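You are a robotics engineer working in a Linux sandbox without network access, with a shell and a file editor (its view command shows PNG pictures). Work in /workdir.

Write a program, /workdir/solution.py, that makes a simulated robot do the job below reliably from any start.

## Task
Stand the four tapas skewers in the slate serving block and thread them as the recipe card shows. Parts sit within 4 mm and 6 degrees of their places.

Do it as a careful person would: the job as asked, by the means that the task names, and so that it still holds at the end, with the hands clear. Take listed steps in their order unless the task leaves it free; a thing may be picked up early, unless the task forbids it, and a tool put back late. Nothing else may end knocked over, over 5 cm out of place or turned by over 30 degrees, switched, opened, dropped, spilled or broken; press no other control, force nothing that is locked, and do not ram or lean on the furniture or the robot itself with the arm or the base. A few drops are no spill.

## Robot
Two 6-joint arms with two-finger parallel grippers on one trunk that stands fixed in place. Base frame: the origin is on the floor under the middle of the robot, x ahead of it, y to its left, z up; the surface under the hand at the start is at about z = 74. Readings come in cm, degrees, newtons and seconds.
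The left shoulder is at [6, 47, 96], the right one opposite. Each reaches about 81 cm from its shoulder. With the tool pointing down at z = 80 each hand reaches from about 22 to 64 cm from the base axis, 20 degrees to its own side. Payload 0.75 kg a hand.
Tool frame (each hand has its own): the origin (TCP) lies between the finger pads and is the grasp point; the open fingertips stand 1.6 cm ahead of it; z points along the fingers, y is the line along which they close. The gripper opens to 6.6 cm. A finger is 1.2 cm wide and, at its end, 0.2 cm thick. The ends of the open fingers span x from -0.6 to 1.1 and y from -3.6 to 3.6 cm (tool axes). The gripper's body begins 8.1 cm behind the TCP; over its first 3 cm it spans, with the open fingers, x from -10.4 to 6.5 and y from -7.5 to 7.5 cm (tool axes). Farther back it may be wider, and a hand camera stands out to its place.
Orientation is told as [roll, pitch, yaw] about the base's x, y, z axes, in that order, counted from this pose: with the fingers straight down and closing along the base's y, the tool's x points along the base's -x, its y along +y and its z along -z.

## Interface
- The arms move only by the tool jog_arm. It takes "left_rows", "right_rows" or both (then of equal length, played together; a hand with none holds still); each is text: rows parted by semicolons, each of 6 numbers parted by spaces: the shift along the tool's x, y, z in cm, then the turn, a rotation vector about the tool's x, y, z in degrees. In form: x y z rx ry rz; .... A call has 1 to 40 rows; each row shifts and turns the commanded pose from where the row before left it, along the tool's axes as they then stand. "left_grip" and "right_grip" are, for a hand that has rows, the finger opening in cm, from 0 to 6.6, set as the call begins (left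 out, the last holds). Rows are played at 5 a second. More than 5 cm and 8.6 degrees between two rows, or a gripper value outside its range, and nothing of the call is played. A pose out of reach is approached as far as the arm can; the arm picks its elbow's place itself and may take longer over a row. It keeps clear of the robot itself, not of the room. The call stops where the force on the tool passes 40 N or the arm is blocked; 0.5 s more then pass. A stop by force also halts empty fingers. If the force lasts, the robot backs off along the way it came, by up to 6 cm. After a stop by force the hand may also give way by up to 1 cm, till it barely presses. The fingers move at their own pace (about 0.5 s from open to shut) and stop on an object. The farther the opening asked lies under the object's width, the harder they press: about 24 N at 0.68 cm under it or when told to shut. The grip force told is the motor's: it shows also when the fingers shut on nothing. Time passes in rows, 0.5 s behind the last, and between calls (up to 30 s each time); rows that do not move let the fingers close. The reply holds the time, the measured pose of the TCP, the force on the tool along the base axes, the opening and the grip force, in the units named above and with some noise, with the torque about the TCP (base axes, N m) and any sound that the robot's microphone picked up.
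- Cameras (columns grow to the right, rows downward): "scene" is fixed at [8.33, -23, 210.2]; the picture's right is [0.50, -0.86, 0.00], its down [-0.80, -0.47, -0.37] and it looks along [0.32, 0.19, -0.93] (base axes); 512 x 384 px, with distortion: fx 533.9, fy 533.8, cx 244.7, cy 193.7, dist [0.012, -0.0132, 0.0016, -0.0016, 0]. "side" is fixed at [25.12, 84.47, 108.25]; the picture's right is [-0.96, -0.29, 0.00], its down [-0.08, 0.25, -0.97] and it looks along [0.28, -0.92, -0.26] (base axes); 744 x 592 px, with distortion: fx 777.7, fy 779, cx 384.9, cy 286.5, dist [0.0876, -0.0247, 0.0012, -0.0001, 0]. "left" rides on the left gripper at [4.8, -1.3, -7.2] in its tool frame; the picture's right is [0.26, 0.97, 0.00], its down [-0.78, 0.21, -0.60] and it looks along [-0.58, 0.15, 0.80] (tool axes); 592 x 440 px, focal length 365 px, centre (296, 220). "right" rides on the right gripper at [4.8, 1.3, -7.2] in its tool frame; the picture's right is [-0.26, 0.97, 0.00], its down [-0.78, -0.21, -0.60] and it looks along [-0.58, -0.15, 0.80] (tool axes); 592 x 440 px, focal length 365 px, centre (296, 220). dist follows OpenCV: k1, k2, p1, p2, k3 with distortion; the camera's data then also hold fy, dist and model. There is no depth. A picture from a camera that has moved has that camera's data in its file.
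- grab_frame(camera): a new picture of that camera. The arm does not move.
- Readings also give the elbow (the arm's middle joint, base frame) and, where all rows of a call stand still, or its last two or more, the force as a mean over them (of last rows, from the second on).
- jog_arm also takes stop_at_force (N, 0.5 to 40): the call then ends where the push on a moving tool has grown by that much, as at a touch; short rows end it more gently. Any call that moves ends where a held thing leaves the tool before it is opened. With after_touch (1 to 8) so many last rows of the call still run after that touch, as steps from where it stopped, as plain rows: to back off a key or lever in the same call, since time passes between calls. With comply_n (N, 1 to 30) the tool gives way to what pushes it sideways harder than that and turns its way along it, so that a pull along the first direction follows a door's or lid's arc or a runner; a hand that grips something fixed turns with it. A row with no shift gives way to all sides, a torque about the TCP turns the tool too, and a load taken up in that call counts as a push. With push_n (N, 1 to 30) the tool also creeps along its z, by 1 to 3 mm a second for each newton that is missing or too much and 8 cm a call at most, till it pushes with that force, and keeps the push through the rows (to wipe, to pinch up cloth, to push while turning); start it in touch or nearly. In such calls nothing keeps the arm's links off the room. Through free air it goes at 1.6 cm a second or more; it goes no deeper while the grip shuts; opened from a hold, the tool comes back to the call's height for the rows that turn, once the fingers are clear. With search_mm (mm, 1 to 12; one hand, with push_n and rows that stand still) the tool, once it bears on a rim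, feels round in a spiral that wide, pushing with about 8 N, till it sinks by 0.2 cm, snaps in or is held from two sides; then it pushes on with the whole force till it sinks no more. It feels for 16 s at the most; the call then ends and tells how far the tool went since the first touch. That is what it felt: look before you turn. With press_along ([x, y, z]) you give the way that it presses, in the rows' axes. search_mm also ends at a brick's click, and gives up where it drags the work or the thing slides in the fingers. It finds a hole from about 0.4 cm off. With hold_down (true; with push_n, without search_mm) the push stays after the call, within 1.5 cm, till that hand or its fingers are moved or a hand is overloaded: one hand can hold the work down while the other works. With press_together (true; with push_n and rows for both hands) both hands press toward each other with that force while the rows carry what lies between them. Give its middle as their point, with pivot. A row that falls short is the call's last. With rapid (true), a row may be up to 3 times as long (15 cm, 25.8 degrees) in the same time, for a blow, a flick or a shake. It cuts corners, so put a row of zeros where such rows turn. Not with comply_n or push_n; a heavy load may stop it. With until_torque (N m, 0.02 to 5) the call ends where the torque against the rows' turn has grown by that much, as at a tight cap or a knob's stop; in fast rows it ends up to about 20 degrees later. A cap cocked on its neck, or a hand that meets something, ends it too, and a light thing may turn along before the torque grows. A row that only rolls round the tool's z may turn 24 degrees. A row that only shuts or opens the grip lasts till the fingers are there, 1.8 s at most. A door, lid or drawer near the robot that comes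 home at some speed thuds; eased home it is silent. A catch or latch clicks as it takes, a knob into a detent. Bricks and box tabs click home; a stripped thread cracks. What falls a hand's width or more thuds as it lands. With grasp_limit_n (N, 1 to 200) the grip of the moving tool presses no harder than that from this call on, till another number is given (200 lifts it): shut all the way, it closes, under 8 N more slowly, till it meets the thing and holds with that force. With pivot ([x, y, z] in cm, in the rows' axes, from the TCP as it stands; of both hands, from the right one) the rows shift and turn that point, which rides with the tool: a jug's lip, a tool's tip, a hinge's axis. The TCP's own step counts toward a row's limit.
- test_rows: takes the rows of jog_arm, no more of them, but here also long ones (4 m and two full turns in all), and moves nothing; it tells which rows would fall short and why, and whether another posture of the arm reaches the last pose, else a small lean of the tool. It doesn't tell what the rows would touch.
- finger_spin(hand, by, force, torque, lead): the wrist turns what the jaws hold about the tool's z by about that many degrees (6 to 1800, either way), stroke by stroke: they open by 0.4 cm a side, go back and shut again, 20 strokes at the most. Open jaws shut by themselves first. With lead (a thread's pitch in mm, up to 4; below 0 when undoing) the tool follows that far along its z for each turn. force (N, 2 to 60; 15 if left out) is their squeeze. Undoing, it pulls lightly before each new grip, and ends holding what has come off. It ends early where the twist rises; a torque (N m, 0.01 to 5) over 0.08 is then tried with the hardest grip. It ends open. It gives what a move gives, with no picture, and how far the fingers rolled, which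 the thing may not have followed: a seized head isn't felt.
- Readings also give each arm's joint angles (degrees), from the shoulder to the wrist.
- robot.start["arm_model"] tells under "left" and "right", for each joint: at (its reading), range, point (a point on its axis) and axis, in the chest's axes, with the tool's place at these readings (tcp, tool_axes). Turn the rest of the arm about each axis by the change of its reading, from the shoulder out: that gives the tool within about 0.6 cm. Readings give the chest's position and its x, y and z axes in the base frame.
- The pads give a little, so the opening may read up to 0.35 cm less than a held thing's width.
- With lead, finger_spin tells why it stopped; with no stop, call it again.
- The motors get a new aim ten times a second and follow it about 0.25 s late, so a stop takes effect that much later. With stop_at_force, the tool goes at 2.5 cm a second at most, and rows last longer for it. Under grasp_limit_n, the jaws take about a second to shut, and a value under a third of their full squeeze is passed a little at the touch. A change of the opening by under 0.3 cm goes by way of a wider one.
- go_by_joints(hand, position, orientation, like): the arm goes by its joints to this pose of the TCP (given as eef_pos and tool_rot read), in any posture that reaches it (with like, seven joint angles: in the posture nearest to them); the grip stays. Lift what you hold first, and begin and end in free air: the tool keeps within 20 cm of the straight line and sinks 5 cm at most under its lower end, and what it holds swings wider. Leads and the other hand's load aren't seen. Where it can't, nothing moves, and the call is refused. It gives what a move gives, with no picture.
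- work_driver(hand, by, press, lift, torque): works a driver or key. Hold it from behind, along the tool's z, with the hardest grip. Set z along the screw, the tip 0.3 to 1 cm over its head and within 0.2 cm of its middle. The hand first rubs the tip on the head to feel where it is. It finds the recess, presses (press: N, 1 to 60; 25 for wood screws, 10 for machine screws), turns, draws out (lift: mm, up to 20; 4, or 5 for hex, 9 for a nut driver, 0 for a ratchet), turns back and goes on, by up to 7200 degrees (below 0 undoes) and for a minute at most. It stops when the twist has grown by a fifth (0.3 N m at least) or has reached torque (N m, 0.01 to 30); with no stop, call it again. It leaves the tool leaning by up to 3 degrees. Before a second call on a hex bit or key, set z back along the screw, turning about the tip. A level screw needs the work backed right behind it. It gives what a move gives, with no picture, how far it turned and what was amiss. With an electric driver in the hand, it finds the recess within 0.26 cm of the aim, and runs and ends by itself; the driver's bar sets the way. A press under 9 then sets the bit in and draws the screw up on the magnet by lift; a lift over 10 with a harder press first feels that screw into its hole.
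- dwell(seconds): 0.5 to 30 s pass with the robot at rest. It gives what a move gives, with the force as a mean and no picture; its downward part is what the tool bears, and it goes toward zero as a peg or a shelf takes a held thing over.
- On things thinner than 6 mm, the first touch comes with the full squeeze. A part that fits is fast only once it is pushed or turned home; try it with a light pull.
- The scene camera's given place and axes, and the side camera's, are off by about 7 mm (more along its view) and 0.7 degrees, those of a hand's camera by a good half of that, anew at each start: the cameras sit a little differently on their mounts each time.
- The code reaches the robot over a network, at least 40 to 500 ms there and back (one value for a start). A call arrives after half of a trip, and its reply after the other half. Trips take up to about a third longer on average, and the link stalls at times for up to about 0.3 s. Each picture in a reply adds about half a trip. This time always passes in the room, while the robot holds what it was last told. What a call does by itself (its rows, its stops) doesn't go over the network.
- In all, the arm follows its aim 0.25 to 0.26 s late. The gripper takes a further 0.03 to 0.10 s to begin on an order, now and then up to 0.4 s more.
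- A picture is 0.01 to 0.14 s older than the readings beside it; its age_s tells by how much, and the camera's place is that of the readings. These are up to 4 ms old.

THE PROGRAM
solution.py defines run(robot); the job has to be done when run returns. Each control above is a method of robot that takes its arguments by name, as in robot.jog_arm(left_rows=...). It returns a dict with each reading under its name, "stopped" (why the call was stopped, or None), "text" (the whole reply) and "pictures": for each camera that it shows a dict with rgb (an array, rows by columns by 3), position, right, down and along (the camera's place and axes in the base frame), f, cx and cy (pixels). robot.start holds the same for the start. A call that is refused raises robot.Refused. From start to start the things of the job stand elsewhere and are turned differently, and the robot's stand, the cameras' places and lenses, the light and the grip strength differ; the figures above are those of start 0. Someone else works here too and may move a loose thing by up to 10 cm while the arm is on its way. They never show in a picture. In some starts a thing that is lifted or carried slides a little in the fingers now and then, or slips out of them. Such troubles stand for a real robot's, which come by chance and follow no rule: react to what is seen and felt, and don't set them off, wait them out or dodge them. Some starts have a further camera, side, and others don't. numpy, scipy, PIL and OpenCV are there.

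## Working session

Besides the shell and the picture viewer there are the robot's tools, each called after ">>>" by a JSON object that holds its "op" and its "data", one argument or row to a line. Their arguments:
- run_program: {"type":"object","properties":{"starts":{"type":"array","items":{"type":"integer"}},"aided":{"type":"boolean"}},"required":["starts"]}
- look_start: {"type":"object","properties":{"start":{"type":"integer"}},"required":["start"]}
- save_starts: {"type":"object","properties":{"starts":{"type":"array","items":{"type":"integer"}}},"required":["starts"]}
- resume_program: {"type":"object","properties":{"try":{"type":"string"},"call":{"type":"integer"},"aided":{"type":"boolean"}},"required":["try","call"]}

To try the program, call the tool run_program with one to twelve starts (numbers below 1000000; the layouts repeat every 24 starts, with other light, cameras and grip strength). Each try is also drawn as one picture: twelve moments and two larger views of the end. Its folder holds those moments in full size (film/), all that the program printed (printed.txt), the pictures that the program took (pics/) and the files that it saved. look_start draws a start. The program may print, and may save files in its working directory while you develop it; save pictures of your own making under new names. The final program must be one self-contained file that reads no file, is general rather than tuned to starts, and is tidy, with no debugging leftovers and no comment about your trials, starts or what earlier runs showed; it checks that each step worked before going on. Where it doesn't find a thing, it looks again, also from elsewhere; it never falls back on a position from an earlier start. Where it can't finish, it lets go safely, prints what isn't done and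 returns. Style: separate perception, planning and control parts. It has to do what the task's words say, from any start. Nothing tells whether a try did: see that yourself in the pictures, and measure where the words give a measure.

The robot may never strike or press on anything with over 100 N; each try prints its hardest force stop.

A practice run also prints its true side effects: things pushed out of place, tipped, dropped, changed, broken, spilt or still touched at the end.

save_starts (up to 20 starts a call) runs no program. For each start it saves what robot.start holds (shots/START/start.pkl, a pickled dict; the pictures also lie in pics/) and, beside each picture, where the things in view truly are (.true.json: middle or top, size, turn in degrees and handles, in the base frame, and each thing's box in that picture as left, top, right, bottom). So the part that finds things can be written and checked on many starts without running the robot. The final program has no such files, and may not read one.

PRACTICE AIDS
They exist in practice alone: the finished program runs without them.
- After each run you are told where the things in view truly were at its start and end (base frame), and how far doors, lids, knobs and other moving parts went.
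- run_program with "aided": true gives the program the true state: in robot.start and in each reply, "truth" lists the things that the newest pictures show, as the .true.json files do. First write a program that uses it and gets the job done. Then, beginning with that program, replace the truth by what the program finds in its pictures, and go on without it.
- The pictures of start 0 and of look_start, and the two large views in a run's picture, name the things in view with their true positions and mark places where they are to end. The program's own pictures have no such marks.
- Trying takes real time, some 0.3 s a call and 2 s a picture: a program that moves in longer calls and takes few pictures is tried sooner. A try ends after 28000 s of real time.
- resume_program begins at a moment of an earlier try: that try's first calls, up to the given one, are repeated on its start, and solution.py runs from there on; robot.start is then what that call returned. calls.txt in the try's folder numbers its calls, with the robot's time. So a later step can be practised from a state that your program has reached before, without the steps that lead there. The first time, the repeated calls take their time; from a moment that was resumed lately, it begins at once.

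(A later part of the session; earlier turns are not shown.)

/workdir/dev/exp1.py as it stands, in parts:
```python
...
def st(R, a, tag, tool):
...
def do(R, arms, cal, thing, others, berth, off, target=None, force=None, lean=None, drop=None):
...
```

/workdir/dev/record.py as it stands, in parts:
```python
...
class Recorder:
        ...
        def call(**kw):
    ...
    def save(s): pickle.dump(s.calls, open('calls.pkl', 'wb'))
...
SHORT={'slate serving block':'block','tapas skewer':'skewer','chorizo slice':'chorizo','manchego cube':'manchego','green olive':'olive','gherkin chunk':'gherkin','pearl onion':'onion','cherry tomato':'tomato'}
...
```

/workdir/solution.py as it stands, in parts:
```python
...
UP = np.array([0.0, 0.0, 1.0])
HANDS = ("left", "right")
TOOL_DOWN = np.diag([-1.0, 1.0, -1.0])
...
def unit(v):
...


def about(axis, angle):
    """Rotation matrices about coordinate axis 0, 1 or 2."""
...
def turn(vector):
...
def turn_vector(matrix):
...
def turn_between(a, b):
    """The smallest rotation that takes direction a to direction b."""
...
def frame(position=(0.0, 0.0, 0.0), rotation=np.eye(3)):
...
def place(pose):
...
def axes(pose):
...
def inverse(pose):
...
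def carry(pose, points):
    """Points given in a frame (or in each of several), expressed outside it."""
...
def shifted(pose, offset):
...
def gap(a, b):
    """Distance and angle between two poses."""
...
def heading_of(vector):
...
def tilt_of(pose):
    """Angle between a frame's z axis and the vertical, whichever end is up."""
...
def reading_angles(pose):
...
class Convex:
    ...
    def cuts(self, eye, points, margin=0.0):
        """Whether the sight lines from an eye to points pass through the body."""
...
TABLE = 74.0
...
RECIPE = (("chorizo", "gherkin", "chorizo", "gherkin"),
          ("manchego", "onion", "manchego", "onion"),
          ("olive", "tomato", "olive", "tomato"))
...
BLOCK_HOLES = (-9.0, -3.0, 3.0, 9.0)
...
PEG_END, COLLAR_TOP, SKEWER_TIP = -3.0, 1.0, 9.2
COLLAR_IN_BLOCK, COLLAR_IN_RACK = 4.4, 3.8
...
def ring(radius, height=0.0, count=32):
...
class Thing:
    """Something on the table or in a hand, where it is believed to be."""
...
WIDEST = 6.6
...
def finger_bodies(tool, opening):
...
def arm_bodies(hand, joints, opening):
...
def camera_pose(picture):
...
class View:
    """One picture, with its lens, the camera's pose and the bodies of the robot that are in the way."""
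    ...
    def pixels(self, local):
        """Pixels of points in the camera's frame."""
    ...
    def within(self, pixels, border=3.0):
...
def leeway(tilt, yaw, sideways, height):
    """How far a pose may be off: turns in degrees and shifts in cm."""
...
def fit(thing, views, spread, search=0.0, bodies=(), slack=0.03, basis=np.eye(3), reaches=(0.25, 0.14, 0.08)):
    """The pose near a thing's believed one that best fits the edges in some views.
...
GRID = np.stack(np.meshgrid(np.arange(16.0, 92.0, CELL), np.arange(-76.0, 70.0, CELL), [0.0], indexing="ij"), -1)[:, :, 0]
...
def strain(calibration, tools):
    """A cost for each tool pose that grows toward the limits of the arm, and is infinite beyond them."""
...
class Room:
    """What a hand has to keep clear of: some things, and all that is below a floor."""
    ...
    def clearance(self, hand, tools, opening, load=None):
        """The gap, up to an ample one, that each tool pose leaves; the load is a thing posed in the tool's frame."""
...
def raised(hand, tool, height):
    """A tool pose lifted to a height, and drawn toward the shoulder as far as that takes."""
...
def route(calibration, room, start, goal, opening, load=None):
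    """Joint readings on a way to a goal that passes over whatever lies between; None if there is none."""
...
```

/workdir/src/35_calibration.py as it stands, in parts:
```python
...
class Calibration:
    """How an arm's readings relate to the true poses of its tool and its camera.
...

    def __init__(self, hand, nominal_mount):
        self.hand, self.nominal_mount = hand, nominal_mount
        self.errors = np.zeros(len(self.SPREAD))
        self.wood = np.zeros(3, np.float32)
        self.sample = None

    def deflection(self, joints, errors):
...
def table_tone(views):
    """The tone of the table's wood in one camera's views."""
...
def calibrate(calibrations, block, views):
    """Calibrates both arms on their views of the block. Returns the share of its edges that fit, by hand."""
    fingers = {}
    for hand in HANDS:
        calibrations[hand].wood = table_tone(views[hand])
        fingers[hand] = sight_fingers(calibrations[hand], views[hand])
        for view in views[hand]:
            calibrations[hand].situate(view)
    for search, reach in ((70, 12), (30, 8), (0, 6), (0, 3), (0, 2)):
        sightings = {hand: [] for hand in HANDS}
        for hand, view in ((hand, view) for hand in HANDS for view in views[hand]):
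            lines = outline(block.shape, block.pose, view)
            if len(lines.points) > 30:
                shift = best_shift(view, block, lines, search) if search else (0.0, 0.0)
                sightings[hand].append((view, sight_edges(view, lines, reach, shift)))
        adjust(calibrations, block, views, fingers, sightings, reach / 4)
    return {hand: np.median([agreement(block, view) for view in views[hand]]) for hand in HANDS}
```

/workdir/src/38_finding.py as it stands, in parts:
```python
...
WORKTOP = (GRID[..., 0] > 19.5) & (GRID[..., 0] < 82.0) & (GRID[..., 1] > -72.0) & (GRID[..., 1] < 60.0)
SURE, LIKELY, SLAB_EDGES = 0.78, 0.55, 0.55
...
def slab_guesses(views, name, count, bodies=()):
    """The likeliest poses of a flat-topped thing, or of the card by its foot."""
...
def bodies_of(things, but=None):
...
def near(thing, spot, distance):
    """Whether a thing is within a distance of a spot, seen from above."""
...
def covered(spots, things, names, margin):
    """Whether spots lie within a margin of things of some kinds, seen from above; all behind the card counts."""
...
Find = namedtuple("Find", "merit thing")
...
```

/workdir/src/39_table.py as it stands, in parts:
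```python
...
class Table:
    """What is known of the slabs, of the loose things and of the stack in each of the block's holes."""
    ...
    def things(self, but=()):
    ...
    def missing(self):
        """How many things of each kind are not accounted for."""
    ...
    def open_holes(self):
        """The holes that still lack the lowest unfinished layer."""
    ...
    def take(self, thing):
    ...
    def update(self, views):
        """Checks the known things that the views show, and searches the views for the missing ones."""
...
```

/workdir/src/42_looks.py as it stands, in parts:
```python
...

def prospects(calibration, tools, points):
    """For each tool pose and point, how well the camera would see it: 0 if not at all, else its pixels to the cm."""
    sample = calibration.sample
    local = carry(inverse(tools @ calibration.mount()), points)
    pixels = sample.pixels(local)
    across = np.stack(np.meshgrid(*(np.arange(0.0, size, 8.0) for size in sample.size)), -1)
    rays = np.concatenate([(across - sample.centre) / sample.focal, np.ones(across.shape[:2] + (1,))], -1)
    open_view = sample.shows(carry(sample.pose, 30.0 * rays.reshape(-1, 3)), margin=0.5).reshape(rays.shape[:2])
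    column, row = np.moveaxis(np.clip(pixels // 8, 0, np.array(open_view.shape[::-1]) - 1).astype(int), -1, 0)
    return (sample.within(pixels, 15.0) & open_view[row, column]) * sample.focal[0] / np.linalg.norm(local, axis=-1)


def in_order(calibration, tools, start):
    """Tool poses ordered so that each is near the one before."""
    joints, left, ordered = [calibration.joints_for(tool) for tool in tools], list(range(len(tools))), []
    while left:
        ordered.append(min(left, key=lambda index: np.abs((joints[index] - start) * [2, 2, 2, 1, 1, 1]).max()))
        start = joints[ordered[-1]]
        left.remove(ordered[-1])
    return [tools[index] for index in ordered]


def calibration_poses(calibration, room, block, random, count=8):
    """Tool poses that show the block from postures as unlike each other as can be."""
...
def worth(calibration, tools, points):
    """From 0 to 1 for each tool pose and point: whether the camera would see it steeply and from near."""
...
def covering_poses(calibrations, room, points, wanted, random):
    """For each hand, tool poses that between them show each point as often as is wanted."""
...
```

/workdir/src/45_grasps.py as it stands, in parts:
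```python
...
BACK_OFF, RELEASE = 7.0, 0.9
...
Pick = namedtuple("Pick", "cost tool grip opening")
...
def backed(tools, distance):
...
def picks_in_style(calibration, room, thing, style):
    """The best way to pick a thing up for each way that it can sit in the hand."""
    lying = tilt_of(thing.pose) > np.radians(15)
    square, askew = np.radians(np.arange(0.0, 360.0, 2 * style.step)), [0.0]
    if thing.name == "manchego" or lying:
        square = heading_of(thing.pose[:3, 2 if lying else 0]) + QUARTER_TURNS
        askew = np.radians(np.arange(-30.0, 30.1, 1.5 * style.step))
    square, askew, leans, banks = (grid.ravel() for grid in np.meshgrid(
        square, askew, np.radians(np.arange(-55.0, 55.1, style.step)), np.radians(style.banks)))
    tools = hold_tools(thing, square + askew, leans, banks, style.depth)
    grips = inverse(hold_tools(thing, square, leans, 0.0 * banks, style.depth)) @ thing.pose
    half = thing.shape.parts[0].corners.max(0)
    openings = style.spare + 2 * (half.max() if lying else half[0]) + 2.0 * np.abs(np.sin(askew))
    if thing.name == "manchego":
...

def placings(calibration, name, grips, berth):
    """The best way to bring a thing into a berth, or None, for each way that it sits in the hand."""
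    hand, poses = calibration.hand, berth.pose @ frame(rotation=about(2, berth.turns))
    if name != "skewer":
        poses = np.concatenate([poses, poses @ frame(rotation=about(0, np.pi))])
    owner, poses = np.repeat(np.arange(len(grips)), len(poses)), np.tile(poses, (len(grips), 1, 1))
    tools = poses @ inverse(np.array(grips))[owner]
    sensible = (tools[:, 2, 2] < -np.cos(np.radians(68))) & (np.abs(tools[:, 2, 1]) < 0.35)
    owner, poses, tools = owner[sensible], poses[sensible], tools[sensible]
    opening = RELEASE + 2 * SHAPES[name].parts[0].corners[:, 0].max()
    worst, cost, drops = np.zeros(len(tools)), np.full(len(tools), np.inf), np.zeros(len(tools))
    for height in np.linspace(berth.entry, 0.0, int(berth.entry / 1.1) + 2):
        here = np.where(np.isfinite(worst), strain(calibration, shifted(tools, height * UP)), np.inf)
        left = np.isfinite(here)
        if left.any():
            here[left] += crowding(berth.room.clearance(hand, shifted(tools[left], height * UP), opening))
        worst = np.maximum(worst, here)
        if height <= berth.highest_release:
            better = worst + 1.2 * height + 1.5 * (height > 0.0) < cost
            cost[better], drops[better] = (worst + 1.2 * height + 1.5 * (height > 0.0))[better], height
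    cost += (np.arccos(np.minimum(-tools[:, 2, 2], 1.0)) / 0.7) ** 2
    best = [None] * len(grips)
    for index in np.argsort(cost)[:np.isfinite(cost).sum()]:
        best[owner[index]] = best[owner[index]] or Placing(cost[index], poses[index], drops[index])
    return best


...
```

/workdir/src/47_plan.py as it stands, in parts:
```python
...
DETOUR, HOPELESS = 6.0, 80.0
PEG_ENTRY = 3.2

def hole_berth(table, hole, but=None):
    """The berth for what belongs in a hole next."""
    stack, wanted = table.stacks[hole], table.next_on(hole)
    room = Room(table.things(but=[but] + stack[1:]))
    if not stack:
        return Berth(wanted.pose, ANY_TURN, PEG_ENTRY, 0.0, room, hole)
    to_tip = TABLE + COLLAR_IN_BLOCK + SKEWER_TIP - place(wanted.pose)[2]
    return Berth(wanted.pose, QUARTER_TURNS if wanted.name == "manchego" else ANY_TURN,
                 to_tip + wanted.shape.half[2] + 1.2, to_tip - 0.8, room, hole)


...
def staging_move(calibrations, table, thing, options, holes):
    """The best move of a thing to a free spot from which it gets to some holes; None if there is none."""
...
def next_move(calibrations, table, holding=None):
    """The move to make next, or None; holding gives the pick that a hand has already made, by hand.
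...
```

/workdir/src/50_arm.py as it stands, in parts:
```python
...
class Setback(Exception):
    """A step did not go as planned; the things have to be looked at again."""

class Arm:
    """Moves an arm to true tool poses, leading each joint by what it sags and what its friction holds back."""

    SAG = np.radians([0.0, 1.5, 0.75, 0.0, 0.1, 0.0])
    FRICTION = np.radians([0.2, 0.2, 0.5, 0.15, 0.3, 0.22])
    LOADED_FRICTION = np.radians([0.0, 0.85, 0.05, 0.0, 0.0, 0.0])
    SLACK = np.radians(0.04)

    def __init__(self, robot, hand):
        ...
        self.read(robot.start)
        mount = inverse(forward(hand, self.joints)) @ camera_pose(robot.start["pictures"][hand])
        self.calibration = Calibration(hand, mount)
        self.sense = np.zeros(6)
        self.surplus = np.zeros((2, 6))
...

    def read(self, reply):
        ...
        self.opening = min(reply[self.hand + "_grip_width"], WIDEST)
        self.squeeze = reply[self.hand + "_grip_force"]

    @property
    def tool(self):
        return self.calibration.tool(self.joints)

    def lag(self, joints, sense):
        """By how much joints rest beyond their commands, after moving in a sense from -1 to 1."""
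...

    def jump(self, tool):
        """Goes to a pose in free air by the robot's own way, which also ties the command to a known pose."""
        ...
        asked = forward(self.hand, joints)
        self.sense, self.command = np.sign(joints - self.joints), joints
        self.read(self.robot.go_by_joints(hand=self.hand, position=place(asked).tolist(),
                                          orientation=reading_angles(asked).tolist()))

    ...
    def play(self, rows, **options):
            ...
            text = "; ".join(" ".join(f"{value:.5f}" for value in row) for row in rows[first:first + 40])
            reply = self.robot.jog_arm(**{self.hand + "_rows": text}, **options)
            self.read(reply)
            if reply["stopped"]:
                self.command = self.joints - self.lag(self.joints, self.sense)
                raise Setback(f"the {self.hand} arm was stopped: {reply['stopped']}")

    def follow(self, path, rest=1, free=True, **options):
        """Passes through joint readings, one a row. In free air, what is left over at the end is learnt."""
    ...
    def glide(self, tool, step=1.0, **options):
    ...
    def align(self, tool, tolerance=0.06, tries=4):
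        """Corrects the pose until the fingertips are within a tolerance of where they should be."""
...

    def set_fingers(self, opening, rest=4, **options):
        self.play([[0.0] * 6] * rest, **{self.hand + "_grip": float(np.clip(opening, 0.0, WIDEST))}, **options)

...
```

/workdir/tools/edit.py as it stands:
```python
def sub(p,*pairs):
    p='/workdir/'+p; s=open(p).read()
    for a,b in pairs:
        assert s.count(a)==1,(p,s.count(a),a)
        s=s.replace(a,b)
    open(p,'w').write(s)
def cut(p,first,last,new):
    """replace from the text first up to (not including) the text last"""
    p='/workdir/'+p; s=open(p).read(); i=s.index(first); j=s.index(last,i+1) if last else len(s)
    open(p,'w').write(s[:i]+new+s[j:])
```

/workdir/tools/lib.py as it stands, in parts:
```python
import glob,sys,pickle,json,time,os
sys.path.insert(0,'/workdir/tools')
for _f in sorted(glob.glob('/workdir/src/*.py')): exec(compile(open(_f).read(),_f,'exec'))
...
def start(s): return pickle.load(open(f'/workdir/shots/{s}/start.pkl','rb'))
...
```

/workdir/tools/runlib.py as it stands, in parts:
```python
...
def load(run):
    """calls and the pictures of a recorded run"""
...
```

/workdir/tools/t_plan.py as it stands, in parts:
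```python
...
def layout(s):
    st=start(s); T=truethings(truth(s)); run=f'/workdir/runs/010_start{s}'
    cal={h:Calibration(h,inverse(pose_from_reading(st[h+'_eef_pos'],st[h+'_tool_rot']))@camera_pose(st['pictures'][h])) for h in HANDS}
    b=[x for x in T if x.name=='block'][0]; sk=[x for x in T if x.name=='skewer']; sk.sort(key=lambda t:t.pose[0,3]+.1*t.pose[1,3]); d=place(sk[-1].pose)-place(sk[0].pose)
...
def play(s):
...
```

```bash
cd /workdir && cat > /tmp/e.py <<'EOF'
import sys; sys.path.insert(0,'/workdir/tools')
from edit import *
sub('src/35_calibration.py',('''    def __init__(self, hand, nominal_mount):
        self.hand, self.nominal_mount = hand, nominal_mount
''','''    def __init__(self, hand, nominal_mount, lens):
        self.hand, self.nominal_mount, self.lens = hand, nominal_mount, lens
'''),('        self.sample = None\n',''),
('''    for hand in HANDS:
        calibrations[hand].wood = table_tone(views[hand])''','''    for hand in HANDS:
        calibrations[hand].errors[:] = 0.0
        calibrations[hand].wood = table_tone(views[hand])'''))
cut('src/42_looks.py','def prospects(','def in_order(','''def prospects(calibration, tools, points, opening=WIDEST, load=None):
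    """For each tool pose and point, how well the camera would see it: 0 if not at all, else its pixels to the cm."""
    lens, mount = calibration.lens, calibration.mount()
    local = carry(inverse(tools @ mount), points)
    seen = lens.within(lens.pixels(local), 15.0)
    for body, pose in finger_bodies(np.eye(4), opening) + (load.bodies() if load else []):
        camera = inverse(pose) @ mount
        seen[seen] = ~body.cuts(place(camera), carry(camera, local[seen]), 0.2)
    return seen * lens.focal[0] / np.linalg.norm(local, axis=-1)


''')
sub('src/50_arm.py',('''        self.calibration = Calibration(hand, mount)
''','''        self.calibration = Calibration(hand, mount, View(robot.start["pictures"][hand]))
        self.load, self.way_out, self.parked = None, None, False
'''),
('''        self.squeeze = reply[self.hand + "_grip_force"]
''',''),
('''    @property
    def tool(self):''','''    def call(self, control, **arguments):
        try:
            reply = control(**arguments)
        except self.robot.Refused as refusal:
            raise Setback(f"the {self.hand} arm refused a move: {refusal}") from refusal
        self.read(reply)
        self.parked = False
        if reply["stopped"]:
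            self.command = self.joints - self.lag(self.joints, self.sense)
            raise Setback(f"the {self.hand} arm was stopped: {reply['stopped']}")

    @property
    def tool(self):'''),
('''        self.sense, self.command = np.sign(joints - self.joints), joints
        self.read(self.robot.go_by_joints(hand=self.hand, position=place(asked).tolist(),
                                          orientation=reading_angles(asked).tolist()))''',
'''        self.sense = np.sign(joints - self.joints)
        self.call(self.robot.go_by_joints, hand=self.hand, position=place(asked).tolist(),
                  orientation=reading_angles(asked).tolist())
        self.command = joints'''),
('''            reply = self.robot.jog_arm(**{self.hand + "_rows": text}, **options)
            self.read(reply)
            if reply["stopped"]:
                self.command = self.joints - self.lag(self.joints, self.sense)
                raise Setback(f"the {self.hand} arm was stopped: {reply['stopped']}")
''','''            self.call(self.robot.jog_arm, **{self.hand + "_rows": text}, **options)
'''))
cut('src/50_arm.py','    def set_fingers(',None,'''    def fingers_at(self, opening):
        return {self.hand + "_grip": float(np.clip(opening, 0.0, WIDEST))}

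    def wait(self, rows, **options):
        self.play([[0.0] * 6] * rows, **options)

    def holds_load(self):
        return self.load is not None and abs(self.opening - pressed_width(self.load)) < 0.5

    def carrying(self, pose, height):
        """The tool pose that has the load at a height above a pose."""
        return shifted(pose @ inverse(self.load.pose), height * UP)

    def look(self):
        picture = self.robot.grab_frame(camera=self.hand)["pictures"][self.hand]
        return self.calibration.view(picture, self.joints, self.opening)
''')
sub('tools/runlib.py',("@camera_pose(st['pictures'][h]))","@camera_pose(st['pictures'][h]),View(start(0)['pictures'][h]))"))
sub('tools/t_plan.py',("@camera_pose(st['pictures'][h]))","@camera_pose(st['pictures'][h]),View(st['pictures'][h]))"))
EOF
python3 /tmp/e.py
cat >> src/42_looks.py <<'EOF'


def vantage(calibration, room, tool, points, opening, load, apart_from, random):
    """A free tool pose near another that shows some points well, and from other sides than some eyes do."""
    offsets = random.uniform([-6.0, -6.0, 0.0], [6.0, 6.0, 7.0], (500, 3)) - 3.0 * tool[:3, 2] * [1.0, 1.0, 0.0]
    turns = random.normal(0.0, 0.16, (500, 3))
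    tools = frame(place(tool) + offsets, turn(turns) @ axes(tool))
    merit = (np.minimum(prospects(calibration, tools, points, opening, load), 22.0).mean(1) / 4.0
             - 0.3 * strain(calibration, tools) - 0.08 * np.linalg.norm(offsets, axis=1) - np.linalg.norm(turns, axis=1))
    sights = unit(place(tools @ calibration.mount()) - points.mean(0))
    if len(apart_from):
        parallax = np.linalg.norm(sights[:, None] - unit(np.array(apart_from) - points.mean(0)), axis=2).min(1)
        merit += 6.0 * np.minimum(parallax, 0.45)
    best = np.argsort(-merit)[:min(80, np.isfinite(merit).sum())]
    if len(best):
        best = best[room.clearance(calibration.hand, tools[best], opening, load) > 1.6]
    return tools[best[0]] if len(best) else None


def spots_around(spot, radius):
    spots = GRID[::5, ::5][WORKTOP[::5, ::5]] + (TABLE + 1.0) * UP
    return spots[np.linalg.norm((spots - spot)[:, :2], axis=1) < radius]
EOF
cat > src/36_close.py <<'EOF'


# =============================================================================
# Perception: things in the hand and right before it
# =============================================================================

def is_lying(thing):
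    return tilt_of(thing.pose) > np.radians(15)


def own_heading(thing):
    """The heading that tells how a thing is turned; round things that stand have none to tell."""
    if is_lying(thing):
        return heading_of(thing.pose[:3, 2])
    return heading_of(thing.pose[:3, 0]) if thing.name == "manchego" else 0.0


def off_square(angle):
    """An angle less the nearest multiple of a quarter turn."""
    return (angle + np.pi / 4) % (np.pi / 2) - np.pi / 4


def pressed_side(load):
    """The direction, in a load's own frame, along which the pads press it."""
    across = load.pose[1, :3]
    if load.name == "manchego" or abs(across[2]) > 0.8:
        return np.sign(across) * (np.abs(across) == np.abs(across).max())
    return unit(across * [1.0, 1.0, 0.0])


def pressed_width(load):
    return np.ptp(load.shape.parts[0].corners @ pressed_side(load))


def fit_held(load, view):
    """The find of a load, which is posed in the tool's frame and may have slid or turned between the pads."""
    squared = turn_between(axes(load.pose) @ pressed_side(load), [0.0, 1.0, 0.0]) @ axes(load.pose)
    rotations = [squared, axes(load.pose)] + [about(1, np.radians(angle)) @ squared for angle in (8, -8, 18, -18, 32, -32)]
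    spread = np.array([*np.radians([3.0, 8.0, 3.0]), 0.25, 0.06, 0.25])
    best = None
    for search, rotation in itertools.product((0.3, 0.9), rotations):
        guess = Thing(load.name, view.tool @ frame(place(load.pose) * [1.0, 0.0, 1.0], rotation))
        found = fit(guess, [view], spread, search, slack=0.0, basis=axes(view.tool))
        best = found if best is None or found.edges > best.edges + 0.02 else best
        if best.edges > SURE:
            break
    return Find(best.edges, Thing(load.name, inverse(view.tool) @ best.pose))
EOF
cat > src/60_job.py <<'EOF'


# =============================================================================
# Control: moving about and looking
# =============================================================================

PARKED = {"left": frame((25.0, 42.0, 104.0), TOOL_DOWN), "right": frame((25.0, -42.0, 104.0), TOOL_DOWN)}
OVER_ALL, ABOVE_SKEWERS = 95.0, 87.5


class Workplace:
    """The two arms and the table, with the means to get about and to keep the table's state known."""

    def __init__(self, robot):
        self.robot, self.table = robot, None
        self.arms = {hand: Arm(robot, hand) for hand in HANDS}
        self.calibrations = {hand: arm.calibration for hand, arm in self.arms.items()}
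        self.random = np.random.default_rng(0)

    def other(self, arm):
        return next(other for other in self.arms.values() if other is not arm)

    def travel(self, arm, tool, room, opening=None):
        options = {} if opening is None else arm.fingers_at(opening)
        path = route(arm.calibration, room, arm.tool, tool, max(arm.opening, opening or 0.0), arm.load)
        if path is None:
            raise Setback(f"the {arm.hand} arm found no free way")
        arm.way_out = None
        arm.travel(path, rest=2, **options)
        if arm.load and not arm.holds_load():
            raise Setback(f"the {arm.load.name} slipped out")

    def park(self, arm):
        if not arm.parked:
            self.travel(arm, PARKED[arm.hand], Room(self.table.things()))
            arm.parked = True

    def go(self, arm, tool, room, opening=None):
        self.park(self.other(arm))
        self.travel(arm, tool, room, opening)

    def look(self, arm):
        view, other = arm.look(), self.other(arm)
        view.screens += arm_bodies(other.hand, other.joints, other.opening)
        return view

    def look_past_load(self, arm):
        view = self.look(arm)
        if arm.load:
            view.screens += Thing(arm.load.name, view.tool @ arm.load.pose).bodies()
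        return view

    def look_from_near(self, arm, tool, points, room, apart_from=(), opening=None):
        """A view of some points from a vantage near a tool pose, as a list that is empty if there is none."""
        there = vantage(arm.calibration, room, tool, points, opening or arm.opening, arm.load, apart_from, self.random)
        if there is None:
            return []
        self.go(arm, there, room, opening)
        return [self.look_past_load(arm)]

    def tour(self, tools):
        """Views from tool poses high over the table, given by hand."""
        room, views = Room(self.table.things(), ABOVE_SKEWERS), {hand: [] for hand in HANDS}
        for arm in sorted(self.arms.values(), key=lambda arm: arm.parked):
            for tool in in_order(arm.calibration, tools[arm.hand], arm.joints):
                if place(arm.tool)[2] < OVER_ALL - 3.0:
                    self.go(arm, raised(arm.hand, arm.tool, OVER_ALL), Room(self.table.things()))
                if route(arm.calibration, room, arm.tool, tool, WIDEST, arm.load) is not None:
                    self.go(arm, tool, room, None if arm.load else WIDEST)
                    views[arm.hand].append(self.look_past_load(arm))
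        return views

    def survey(self, points, views=()):
        """Looks at some points from several sides, beyond what some views show, and updates the table."""
        points = points[~covered(points, self.table.slabs, ("card",), 0.0)]
        wanted = np.full(len(points), 2.5)
        for hand, view in views:
            wanted = np.maximum(wanted - worth(self.calibrations[hand], view.tool[None], points)[0], 0.0)
        room = Room(self.table.things(), ABOVE_SKEWERS)
        more = self.tour(covering_poses(self.calibrations, room, points, wanted, self.random))
        self.table.update([view for _, view in views] + more["left"] + more["right"])

    def survey_all(self, views=()):
        self.survey(spots_around(np.array([45.0, -5.0, TABLE]), 62.0), views)

    def overview(self):
        """The fixed camera's view, with the arms out of the way."""
        for arm in self.arms.values():
            if not arm.parked:
                arm.jump(raised(arm.hand, arm.tool, 104.0))
                arm.jump(PARKED[arm.hand])
                arm.parked = True
        view = View(self.robot.grab_frame(camera="scene")["pictures"]["scene"])
        view.screens = [body for arm in self.arms.values() for body in arm_bodies(arm.hand, arm.joints, WIDEST)]
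        view.wood = table_tone([view])
        return view

    def set_up(self):
        """Finds the block, calibrates both arms on it and finds everything else."""
        for attempt in range(5):
            scene = [self.overview()]
            block = Thing("block", slab_guesses(scene, "block", 3)[attempt // 2])
            self.table = Table([block] + [Thing(name, pose) for name, count in (("card", 1), ("rack", 1), ("board", 2))
                                          for pose in slab_guesses(scene, name, count)])
            room = Room(self.table.things(), ABOVE_SKEWERS)
            views = self.tour({hand: calibration_poses(self.calibrations[hand], room, block, self.random) for hand in HANDS})
            if min(calibrate(self.calibrations, block, views).values()) > 0.7:
                break
        else:
            raise Setback("the serving block was not found")
        if block.pose[1, 0] > 0.0:
            block.pose = block.pose @ frame(rotation=about(2, np.pi))
        self.survey_all([(hand, view) for hand in HANDS for view in views[hand]])

    def withdraw(self, arm):
        """Takes a hand out of whatever it was doing, and notes if it has lost its load."""
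        if arm.parked and not arm.load:
            return
        arm.wait(3)
        if not arm.holds_load():
            width = pressed_width(arm.load) if arm.load else arm.opening
            self.table.held = None if arm.load else self.table.held
            arm.load = None
            arm.wait(4, **arm.fingers_at(max(width, arm.opening) + RELEASE))
        if arm.way_out is not None:
            way_out, arm.way_out = arm.way_out, None
            arm.glide(way_out, 0.7, free=False)
        arm.glide(raised(arm.hand, arm.tool, OVER_ALL), 2.0, free=False)
        arm.jump(arm.tool)

    def take_stock(self, spots):
        """Looks round some spots, and all over the table if something is missing then."""
        for arm in self.arms.values():
            self.withdraw(arm)
        self.survey(np.concatenate([spots_around(spot, 10.0) for spot in spots]))
        for _ in range(2):
            if self.table.missing():
                self.survey_all()


# =============================================================================
# Control: picking things up and putting them in place
# =============================================================================

GRIP_FORCE = {"skewer": 20.0, "piece": 12.0}
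PEG_LENGTH = -PEG_END - COLLAR_TOP
PEG_SEARCH = np.concatenate([np.zeros((2, 3)), ring(0.14, count=6), ring(0.27, count=10)])


class Handling:
    """One move of one thing by one arm."""

    def __init__(self, workplace, move):
        self.workplace, self.table, self.arm = workplace, workplace.table, workplace.arms[move.hand]
        self.thing, self.pick, self.berth = move.thing, move.pick, move.berth

    def neighbours(self, spot):
        return bodies_of([other for other in self.table.things(but=[self.thing])
                          if near(other, spot, other.shape.extent + 12.0)])

    def fetch(self):
        """Goes to the thing, closes in on it by sight, grips it and lifts it."""
        workplace, arm, thing, pick = self.workplace, self.arm, self.thing, self.pick
        room, hover = Room(self.table.things()), backed(pick.tool, BACK_OFF)
        planned = Thing(thing.name, thing.pose)
        views = workplace.look_from_near(arm, hover, carry(thing.pose, thing.shape.parts[0].corners[::5]), room,
                                         [place(hover @ arm.calibration.mount())], pick.opening)
        workplace.go(arm, hover, room, pick.opening)
        views.append(workplace.look(arm))
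        self.recognise(views, planned)
        arm.way_out = hover
        for distance in (3.0, 0.3):
            arm.glide(backed(following(pick.tool, planned, thing), distance), 0.8, rest=2, free=distance > 1.0)
            views.append(workplace.look(arm))
            self.track(views)
        arm.glide(following(pick.tool, planned, thing), 0.3, rest=2, free=False)
        arm.wait(7, grasp_limit_n=GRIP_FORCE.get(thing.name, GRIP_FORCE["piece"]), **arm.fingers_at(0.0))
        arm.load = Thing(thing.name, inverse(arm.tool) @ thing.pose)
        self.table.take(thing)
        if not arm.holds_load():
            raise Setback(f"the fingers did not get hold of the {thing.name}")
        arm.way_out = shifted(arm.tool, 3.5 * UP)
        arm.glide(arm.way_out, 0.7)
        self.check_grip()

    def recognise(self, views, planned):
        """Makes sure that the thing is there, and lies as the pick was planned for."""
        thing = self.thing
        found = self.table.follow(thing, views, self.neighbours(place(thing.pose)))
        if found.merit < LIKELY:
            raise Setback(f"the {thing.name} is not where it was")
        thing.pose = found.thing.pose
        if (gap(thing.pose, planned.pose)[0] > 1.0 or abs(tilt_of(thing.pose) - tilt_of(planned.pose)) > np.radians(14)
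                or is_lying(thing) != is_lying(planned)
                or is_lying(thing) and abs(thing.pose[:3, 2] @ planned.pose[:3, 2]) < np.cos(np.radians(20))):
            raise Rethink

    def track(self, views):
        """Refines the thing's pose, having made sure that the newest view still shows it there."""
        thing, bodies = self.thing, self.neighbours(place(self.thing.pose))
        turns = (3.0, 3.0) if is_lying(thing) else (1.0, 3.0 * (thing.name == "manchego"))
        if fit(thing, views[-1:], leeway(*turns, 0.2, 0.1), 0.3, bodies).edges < LIKELY:
            raise Setback(f"the {thing.name} has moved")
        thing.pose = fit(thing, views, leeway(*turns, 0.3, 0.2), 0.3, bodies).pose

    def check_grip(self):
        """Looks how the load sits in the fingers. Returns the view, and whether the load has slid."""
        arm = self.arm
        if not arm.holds_load():
            raise Setback(f"the {self.thing.name} slipped out")
        view = self.workplace.look(arm)
        found = fit_held(arm.load, view)
        if found.merit < LIKELY:
            raise Setback(f"the {self.thing.name} cannot be made out between the fingers")
        distance, angle = gap(arm.load.pose, found.thing.pose)
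        arm.load = found.thing
        view.screens += Thing(arm.load.name, view.tool @ arm.load.pose).bodies()
        return view, distance > 0.35 or angle > np.radians(6.0)

    def deliver(self):
        """Takes the load into its berth, lets go and checks that it sits there."""
        arm, berth = self.arm, self.berth
        way, views = self.bring_over()
        seat = way.pose if berth.hole is None else self.locate_seat(way.pose, views)
        arm.way_out = arm.carrying(seat, berth.entry)
        if berth.hole is None:
            self.lower(seat, 0.8)
            self.lower(seat, 0.1, free=False)
        elif self.thing.name == "skewer":
            self.insert(seat, views)
        else:
            self.thread(seat, way.drop, views)
        arm.load = None
        self.table.put(way.pose, berth.hole)
        arm.wait(4, **arm.fingers_at(arm.opening + RELEASE + 0.1))
        arm.glide(arm.way_out, 0.8)
        self.check_seated()

    def bring_over(self):
        """Carries the load to where its way into the berth begins. Returns that way and views of the place."""
        workplace, arm, berth = self.workplace, self.arm, self.berth
        for _ in range(3):
            way = placings(arm.calibration, self.thing.name, [arm.load.pose], berth)[0]
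            if way is None:
                raise Rethink
            above, views = arm.carrying(way.pose, berth.entry), []
            if berth.hole is not None:
                stack = self.table.stacks[berth.hole]
                points = (carry(stack[0].pose, np.outer([4.0, 6.0, 8.0, SKEWER_TIP], UP)) if stack else
                          ring(0.8, count=6) + place(way.pose) - COLLAR_TOP * UP)
                for _ in range(2):
                    eyes = [place(view.pose) for view in views] + [place(above @ arm.calibration.mount())]
                    views += workplace.look_from_near(arm, above, points, berth.room, eyes)
            workplace.go(arm, above, berth.room)
            view, slid = self.check_grip()
            if not slid:
                return way, views + [view]
        raise Setback(f"the {self.thing.name} keeps sliding in the fingers")

    def locate_seat(self, seat, views):
        """Where a seat is in the newest views: by the block and, for a piece, by the tip of its skewer."""
        block, stack = self.table.block, self.table.stacks[self.berth.hole]
        others = [thing for thing in self.table.things(but=[block] + stack[:1]) if near(thing, place(seat), 20.0)]
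        found = fit(block, views, leeway(0.3, 0.5, 0.3, 0.2), 0.5, bodies_of(others + stack[:1]))
        change = found.pose @ inverse(block.pose)
        if found.edges < SLAB_EDGES or gap(change @ seat, seat)[0] > 0.9:
            raise Setback("the block is not where it was")
        seat = frame(place(change @ seat), about(2, turn_vector(axes(change))[2]) @ axes(seat))
        if not stack:
            return seat
        skewer = Thing("skewer", change @ block.pose @ frame((BLOCK_HOLES[self.berth.hole], 0.0, COLLAR_IN_BLOCK)))
        found = fit(skewer, views, leeway(1.5, 0.0, 0.1, 0.05), 0.3, bodies_of(others), reaches=(0.1, 0.08, 0.06))
        if found.edges < LIKELY:
            raise Setback("a skewer is not where it was")
        tip = carry(found.pose, SKEWER_TIP * UP[None])[0]
        return frame([tip[0], tip[1], place(seat)[2]], axes(seat))

    def lower(self, seat, height, free=True):
        """Brings the load to a height above its seat. Returns by how much it stays higher."""
        tool = self.arm.carrying(seat, height)
        self.arm.glide(tool, 0.45, rest=2, free=free)
        if free:
            self.arm.align(tool)
        return place(self.arm.tool)[2] - place(tool)[2]

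    def insert(self, seat, views):
        """Sets a skewer's peg into its hole, feeling round for it if it lands on the rim."""
        arm = self.arm
        for offset in PEG_SEARCH:
            self.lower(shifted(seat, offset), PEG_LENGTH + 0.45)
            if not offset.any():
                view, slid = self.check_grip()
                if slid:
                    raise Rethink
                seat = self.locate_seat(self.berth.pose @ frame(rotation=axes(self.berth.pose).T @ axes(seat)),
                                        views + [view])
                self.lower(seat, PEG_LENGTH + 0.3)
            if self.lower(shifted(seat, offset), PEG_LENGTH - 0.65, free=False) < 0.3:
                break
            arm.glide(arm.carrying(shifted(seat, offset), PEG_LENGTH + 0.6), 0.45, free=False)
        else:
            raise Setback("the skewer's peg did not find its hole")
        seat = shifted(seat, offset)
        self.lower(seat, 0.1, free=False)
        self.check_grip()
        if place(arm.tool @ arm.load.pose)[2] - place(seat)[2] > 0.7:
            raise Setback("the skewer did not go down into its hole")

    def thread(self, seat, drop, views):
        """Passes a piece over the skewer's tip and takes it down as far as the hand can follow."""
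        at_tip = self.berth.entry - TIP_ENTRY
        self.lower(seat, at_tip + 0.6)
        if self.check_grip()[1]:
            raise Rethink
        self.lower(seat, at_tip + 0.35)
        if self.lower(seat, at_tip - 1.2, free=False) > 0.4 or self.check_grip()[1]:
            raise Setback(f"the {self.thing.name} did not go over the skewer's tip")
        self.lower(seat, drop + 0.15, free=False)

    def check_seated(self):
        workplace, thing = self.workplace, self.thing
        points, room = carry(thing.pose, thing.shape.parts[0].corners[::5]), Room(self.table.things())
        views = workplace.look_from_near(self.arm, self.arm.tool, points, room)
        check = self.table.follow if self.berth.hole is None else fit_seated
        found = check(thing, views, self.neighbours(place(thing.pose))) if views else Find(0.0, thing)
        if found.merit < LIKELY:
            raise Setback(f"the {thing.name} is not seen in its place")
        thing.pose = found.thing.pose


# =============================================================================
# The job
# =============================================================================

def holding_of(workplace):
    """By hand, the pick that has been made already."""
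    return {hand: [Pick(0.0, arm.tool, arm.load.pose, arm.opening)] for hand, arm in workplace.arms.items() if arm.load}


def assemble(workplace):
    """Makes move after move, and looks at things again after each setback, until the block is seen complete."""
    table, doubts, idle, setbacks = workplace.table, [], 0, 0
    for _ in range(90):
        try:
            if doubts:
                workplace.take_stock(doubts)
                doubts = []
            if not table.open_holes():
                workplace.take_stock([place(stack[0].pose) for stack in table.stacks])
                if not table.open_holes():
                    return
            move = next_move(workplace.calibrations, table, holding_of(workplace))
            if move is None:
                idle += 1
                if idle > 3:
                    return
                workplace.survey_all()
                continue
            handling = Handling(workplace, move)
            if not table.held:
                doubts = [place(move.thing.pose)]
                handling.fetch()
            doubts = [place(move.berth.pose)]
            handling.deliver()
            doubts = []
        except Rethink:
            doubts = []
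        except Setback as setback:
            print(f"Setback: {setback}.")
            doubts = doubts or [place(table.block.pose)]
            setbacks += 1
            if setbacks > 15:
                return


def clear_away(workplace):
    """Puts down what a hand still holds and takes both hands out of the way."""
    for arm in workplace.arms.values():
        workplace.withdraw(arm)
    if workplace.table.held:
        move = staging_move(workplace.calibrations, workplace.table, workplace.table.held, holding_of(workplace), [])
        if move:
            Handling(workplace, move).deliver()
    for arm in workplace.arms.values():
        workplace.park(arm)


def report(table):
    for hole in range(len(BLOCK_HOLES)):
        lacking = [layer[hole] for layer in RECIPE[len(table.stacks[hole]) if table else 0:]]
        print(f"Hole {hole + 1}: " + (f"NOT DONE, it lacks {', '.join(lacking)}." if lacking else "done."))


def run(robot):
    workplace = Workplace(robot)
    try:
        workplace.set_up()
        assemble(workplace)
    except Setback as setback:
        print(f"Giving up: {setback}.")
    try:
        clear_away(workplace)
    except (Setback, Rethink) as setback:
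        print(f"The hands could not be cleared: {setback}.")
    report(workplace.table)
EOF
cat > /tmp/e.py <<'EOF'
import sys; sys.path.insert(0,'/workdir/tools')
from edit import *
sub('src/50_arm.py',('class Arm:','''class Rethink(Exception):
    """A thing lies or sits otherwise than a move was planned for; the move has to be planned anew."""


class Arm:'''))
sub('src/47_plan.py',('PEG_ENTRY = 3.2','PEG_ENTRY, TIP_ENTRY = 3.2, 1.2'),('half[2] + 1.2,','half[2] + TIP_ENTRY,'))
sub('src/45_grasps.py',('lying = tilt_of(thing.pose) > np.radians(15)','lying = is_lying(thing)'),('heading_of(thing.pose[:3, 2 if lying else 0])','own_heading(thing)'),
('def placings(','''def following(tool, before, after):
    """A tool pose, planned for a thing as it seemed to lie before, for where it has been seen since."""
    swing = about(2, off_square(own_heading(after) - own_heading(before)))
    return frame(place(after.pose), swing) @ frame(-place(before.pose)) @ tool


def placings('''))
EOF
python3 /tmp/e.py
cat > dev/trace.py <<'EOF'


def _trace():
    g = globals(); R = []
    def note(*a): R[0].note(*a)
    def tru(name, at):
        c = [t for t in R[0].truth or [] if SHORT.get(t['name']) == name]
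        if not c: return ''
        t = min(c, key=lambda t: np.linalg.norm(np.array(t['centre']) - at)); return 'TRUE %s y%.0f t%.0f' % (t['centre'], t['yaw'], t['tilt'])
    def wrap(owner, name, before=None, after=None):
        f = g[name] if owner is None else getattr(owner, name)
        def w(*a, **k):
            if before: before(*a, **k)
            r = f(*a, **k)
            if after: after(r, *a, **k)
            return r
        if owner is None: g[name] = w
        else: setattr(owner, name, w)
    def show(t): return '%s %s t%.0f h%.0f' % (t.name, place(t.pose), np.degrees(tilt_of(t.pose)), np.degrees(own_heading(t)))
    def state(W):
        n = len(R[0].calls) - 1
        pickle.dump(dict(errors={h: c.errors for h, c in W.calibrations.items()}, wood={h: c.wood for h, c in W.calibrations.items()},
             slabs=[(t.name, t.pose) for t in W.table.slabs], loose=[(t.name, t.pose) for t in W.table.loose], stacks=[[(t.name, t.pose) for t in s] for s in W.table.stacks],
             loads={h: a.load and (a.load.name, a.load.pose) for h, a in W.arms.items()}), open('state_%04d.pkl' % n, 'wb'))
    WP = []
    wrap(Workplace, '__init__', after=lambda r, s, *a: WP.append(s))
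    wrap(None, 'calibrate', after=lambda r, *a: note('calibrated', r))
    wrap(None, 'next_move', before=lambda *a: state(WP[0]), after=lambda m, *a: note('=== NONE' if m is None else '=== %s %s -> %s cost %.1f lean %.0f drop %.1f open %.1f' % (m.hand, show(m.thing), m.berth.hole if m.berth.hole is not None else place(m.berth.pose), m.cost, np.degrees(tilt_of(m.pick.tool)), m.way.drop, m.pick.opening)))
    wrap(Table, 'update', after=lambda r, s, v: note('update', len(v), 'views; missing', dict(s.missing()), 'stacks', [len(x) for x in s.stacks], 'blk', place(s.block.pose), [show(t) for t in s.loose if is_lying(t)]))
    wrap(Table, 'follow', after=lambda r, s, t, v, b: note(' follow %.2f' % r.merit, show(r.thing), 'd', place(r.thing.pose) - place(t.pose), len(v)))
    wrap(None, 'fit_seated', after=lambda r, t, v, b: note(' seated %.2f' % r.merit, t.name, place(r.thing.pose) - place(t.pose), 't%.1f' % np.degrees(tilt_of(r.thing.pose)), 'yaw %.1f' % np.degrees(off_square(own_heading(r.thing) - heading_of(WP[0].table.block.pose[:3, 0]))) if t.name == 'manchego' else '', len(v), tru(t.name, place(t.pose))))
    wrap(Handling, 'track', after=lambda r, s, v: note(' track', show(s.thing)))
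    wrap(None, 'fit_held', after=lambda r, l, v: note(' held %.2f' % r.merit, place(r.thing.pose), 'moved %.2f %.1f' % (gap(l.pose, r.thing.pose)[0], np.degrees(gap(l.pose, r.thing.pose)[1])), 'axis', r.thing.pose[:3, 2], 'w %.2f' % v.opening))
    wrap(Handling, 'locate_seat', after=lambda r, s, seat, v: note(' seat', place(r) - place(seat), len(v)))
    wrap(Handling, 'lower', after=lambda r, s, seat, h, **k: note(' lower %.2f' % h, place(s.arm.tool) - place(s.arm.carrying(seat, h)), R[0].last.get(s.arm.hand + '_force')))
    for E in (Setback, Rethink):
        def init(s, *a, E=E): Exception.__init__(s, *a); note('!!!', E.__name__, *a)
        E.__init__ = init
    inner = g['run']
    def run(robot):
        R.append(Recorder(robot))
        try: inner(R[0])
        except Exception:
            import traceback; note(traceback.format_exc()); print(traceback.format_exc()[-500:])
        R[0].save()
    g['run'] = run
_trace()
EOF
python3 tools/build.py dev/record.py dev/trace.py && python3 -c "
import solution" && python3 -m pyflakes solution.py 2>/dev/null | head; wc -l solution.py
```

```text
2336 solution.py
```

>>> {"op": "run_program", "data": {
  "starts": [3,7,20],
  "aided": true
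}}

```text
start 3: the program ran to its end; ended at 844 s after 321 calls; force stops 0; side effects: none; picture: runs/012_start3/film.png
truly, at the start (base frame, cm): slate serving block middle [34.3, 6.5, 75.7], turned -92.0 degrees; tapas skewer middle [44.9, -14.0, 80.9], turned -93.0 degrees; chorizo slice middle [50.2, 12.0, 74.6], turned 98.0 degrees; manchego cube middle [68.2, 29.0, 75.0], turned 42.0 degrees; green olive middle [39.0, 35.6, 75.2], turned 167.0 degrees; tapas skewer middle [49.1, -14.2, 80.9], turned -93.0 degrees; gherkin chunk middle [39.5, -18.0, 74.9], turned 170.0 degrees; pearl onion middle [44.4, 5.5, 74.9], turned -53.0 degrees; cherry tomato middle [58.7, -0.7, 75.2], turned 3.0 degrees; tapas skewer middle [53.2, -14.5, 80.9], turned -93.0 degrees; chorizo slice middle [61.0, 26.5, 75.8], turned -115.0 degrees; manchego cube middle [59.3, 41.7, 75.0], turned -10.0 degrees; green olive middle [55.8, 19.9, 75.2], turned 102.0 degrees; tapas skewer middle [57.4, -14.7, 80.9], turned -93.0 degrees; gherkin chunk middle [44.7, -38.6, 74.9], turned 113.0 degrees; pearl onion middle [66.7, -27.6, 74.9], turned -14.0 degrees
truly, at the end (base frame, cm): slate serving block middle [34.3, 6.5, 75.7], turned -92.0 degrees; tapas skewer middle [44.9, -14.0, 80.9], turned -93.0 degrees; chorizo slice middle [50.2, 12.0, 74.6], turned 98.0 degrees; manchego cube middle [68.2, 29.0, 75.0], turned 42.0 degrees; green olive middle [39.0, 35.6, 75.2], turned 167.0 degrees; tapas skewer middle [49.1, -14.2, 80.9], turned -93.0 degrees; gherkin chunk middle [39.5, -18.0, 74.9], turned 170.0 degrees; pearl onion middle [44.4, 5.5, 74.9], turned -53.0 degrees; cherry tomato middle [58.7, -0.7, 75.2], turned 3.0 degrees; tapas skewer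 middle [53.2, -14.5, 80.9], turned -93.0 degrees; chorizo slice middle [61.0, 26.5, 75.8], turned -115.0 degrees; manchego cube middle [59.3, 41.7, 75.0], turned -10.0 degrees; green olive middle [55.8, 19.9, 75.2], turned 102.0 degrees; tapas skewer middle [57.4, -14.7, 80.9], turned -93.0 degrees; gherkin chunk middle [44.7, -38.6, 74.9], turned 113.0 degrees; pearl onion middle [66.7, -27.6, 74.9], turned -14.0 degrees
Setback: the skewer is not where it was.
Setback: the skewer is not where it was.
Setback: the skewer is not where it was.
Setback: the skewer is not where it was.
Setback: the skewer is not where it was.
Setback: the skewer is not where it was.
Setback: the skewer is not where it was.
Setback: the skewer is not where it was.
Setback: the skewer is not where it was.
Setback: the skewer is not where it was.
Setback: the skewer is not where it was.
Setback: the skewer is not where it was.
Setback: the skewer is not where it was.
Setback: the skewer is not where it was.
Setback: the skewer is not where it was.
Setback: the skewer is not where it was.
Hole 1: NOT DONE, it lacks skewer, chorizo, manchego, olive.
Hole 2: NOT DONE, it lacks skewer, gherkin, onion, tomato.
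Hole 3: NOT DONE, it lacks skewer, chorizo, manchego, olive.
Hole 4: NOT DONE, it lacks skewer, gherkin, onion, tomato.

start 7: the program ran to its end; ended at 816 s after 302 calls; force stops 0; side effects: none; picture: runs/012_start7/film.png
truly, at the start (base frame, cm): slate serving block middle [44.1, -3.3, 75.7], turned -106.0 degrees; tapas skewer middle [47.3, -26.8, 80.9], turned -69.0 degrees; chorizo slice middle [60.4, 28.2, 74.6], turned 44.0 degrees; manchego cube middle [38.2, 15.3, 75.0], turned 14.0 degrees; green olive middle [43.7, 28.6, 75.2], turned -130.0 degrees; tapas skewer middle [51.3, -25.3, 80.9], turned -69.0 degrees; gherkin chunk middle [61.4, -9.7, 74.9], turned -33.0 degrees; pearl onion middle [67.7, -24.6, 74.9], turned -114.0 degrees; cherry tomato middle [55.6, -13.2, 75.2], turned 135.0 degrees; tapas skewer middle [55.2, -23.8, 80.9], turned -69.0 degrees; chorizo slice middle [60.5, -0.8, 74.6], turned -61.0 degrees; manchego cube middle [55.3, 9.1, 75.0], turned 158.0 degrees; green olive middle [65.5, 13.7, 75.2], turned 26.0 degrees; tapas skewer middle [59.1, -22.4, 80.9], turned -69.0 degrees; gherkin chunk middle [52.0, -50.1, 74.9], turned 117.0 degrees; pearl onion middle [63.2, -35.8, 74.9], turned 6.0 degrees
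truly, at the end (base frame, cm): slate serving block middle [44.1, -3.3, 75.7], turned -106.0 degrees; tapas skewer middle [47.3, -26.8, 80.9], turned -69.0 degrees; chorizo slice middle [60.4, 28.2, 74.6], turned 44.0 degrees; manchego cube middle [38.2, 15.3, 75.0], turned 14.0 degrees; green olive middle [43.7, 28.6, 75.2], turned -130.0 degrees; tapas skewer middle [51.3, -25.3, 80.9], turned -69.0 degrees; gherkin chunk middle [61.4, -9.7, 74.9], turned -33.0 degrees; pearl onion middle [67.7, -24.6, 74.9], turned -114.0 degrees; cherry tomato middle [55.6, -13.2, 75.2], turned 135.0 degrees; tapas skewer middle [55.2, -23.8, 80.9], turned -69.0 degrees; chorizo slice middle [60.5, -0.8, 74.6], turned -61.0 degrees; manchego cube middle [55.3, 9.1, 75.0], turned 158.0 degrees; green olive middle [65.5, 13.7, 75.2], turned 26.0 degrees; tapas skewer middle [59.1, -22.4, 80.9], turned -69.0 degrees; gherkin chunk middle [52.0, -50.1, 74.9], turned 117.0 degrees; pearl onion middle [63.2, -35.8, 74.9], turned 6.0 degrees
Setback: the skewer is not where it was.
Setback: the skewer is not where it was.
Setback: the skewer is not where it was.
Setback: the skewer is not where it was.
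Setback: the skewer is not where it was.
Setback: the skewer is not where it was.
Setback: the skewer is not where it was.
Setback: the skewer is not where it was.
Setback: the skewer is not where it was.
Setback: the skewer is not where it was.
Setback: the skewer is not where it was.
Setback: the skewer is not where it was.
Setback: the skewer is not where it was.
Setback: the skewer is not where it was.
Setback: the skewer is not where it was.
Setback: the skewer is not where it was.
Hole 1: NOT DONE, it lacks skewer, chorizo, manchego, olive.
Hole 2: NOT DONE, it lacks skewer, gherkin, onion, tomato.
Hole 3: NOT DONE, it lacks skewer, chorizo, manchego, olive.
Hole 4: NOT DONE, it lacks skewer, gherkin, onion, tomato.

start 20: the program ran to its end; ended at 919 s after 350 calls; force stops 0; side effects: none; picture: runs/012_start20/film.png
truly, at the start (base frame, cm): slate serving block middle [47.5, 0.4, 75.7], turned 13.0 degrees; tapas skewer middle [36.5, -24.5, 80.9], turned -94.0 degrees; chorizo slice middle [46.3, 21.0, 75.8], turned -165.0 degrees; manchego cube middle [40.8, 11.9, 75.0], turned -163.0 degrees; green olive middle [65.4, -9.3, 75.2], turned 34.0 degrees; tapas skewer middle [40.7, -24.8, 80.9], turned -94.0 degrees; gherkin chunk middle [63.4, -30.4, 74.9], turned 143.0 degrees; pearl onion middle [39.6, -35.6, 74.9], turned 175.0 degrees; cherry tomato middle [48.8, -34.0, 76.4], turned 11.0 degrees; tapas skewer middle [44.9, -25.1, 80.9], turned -94.0 degrees; chorizo slice middle [65.1, 10.5, 74.6], turned 38.0 degrees; manchego cube middle [55.6, 31.3, 75.0], turned 38.0 degrees; green olive middle [63.8, 19.1, 76.4], turned -101.0 degrees; tapas skewer middle [49.1, -25.4, 80.9], turned -94.0 degrees; gherkin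 chunk middle [40.6, -10.3, 74.9], turned 151.0 degrees; pearl onion middle [55.6, -19.5, 74.9], turned -116.0 degrees
truly, at the end (base frame, cm): slate serving block middle [47.5, 0.4, 75.7], turned 13.0 degrees; tapas skewer middle [36.5, -24.5, 80.9], turned -94.0 degrees; chorizo slice middle [46.3, 21.0, 75.8], turned -165.0 degrees; manchego cube middle [40.8, 11.9, 75.0], turned -163.0 degrees; green olive middle [65.4, -9.3, 75.2], turned 34.0 degrees; tapas skewer middle [40.7, -24.8, 80.9], turned -94.0 degrees; gherkin chunk middle [63.4, -30.4, 74.9], turned 143.0 degrees; pearl onion middle [39.6, -35.6, 74.9], turned 175.0 degrees; cherry tomato middle [48.8, -34.0, 76.4], turned 11.0 degrees; tapas skewer middle [44.9, -25.1, 80.9], turned -94.0 degrees; chorizo slice middle [65.1, 10.5, 74.6], turned 38.0 degrees; manchego cube middle [55.6, 31.3, 75.0], turned 38.0 degrees; green olive middle [63.8, 19.1, 76.4], turned -101.0 degrees; tapas skewer middle [49.1, -25.4, 80.9], turned -94.0 degrees; gherkin chunk middle [40.6, -10.3, 74.9], turned 151.0 degrees; pearl onion middle [55.6, -19.5, 74.9], turned -116.0 degrees
Setback: the skewer is not where it was.
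Setback: the skewer is not where it was.
Setback: the skewer is not where it was.
Setback: the skewer is not where it was.
Setback: the skewer is not where it was.
Setback: the skewer is not where it was.
Setback: the skewer is not where it was.
Setback: the skewer is not where it was.
Setback: the skewer is not where it was.
Setback: the skewer is not where it was.
Setback: the skewer is not where it was.
Setback: the skewer is not where it was.
Setback: the skewer is not where it was.
Setback: the skewer is not where it was.
Setback: the skewer is not where it was.
Setback: the skewer is not where it was.
Hole 1: NOT DONE, it lacks skewer, chorizo, manchego, olive.
Hole 2: NOT DONE, it lacks skewer, gherkin, onion, tomato.
Hole 3: NOT DONE, it lacks skewer, chorizo, manchego, olive.
Hole 4: NOT DONE, it lacks skewer, gherkin, onion, tomato.
```

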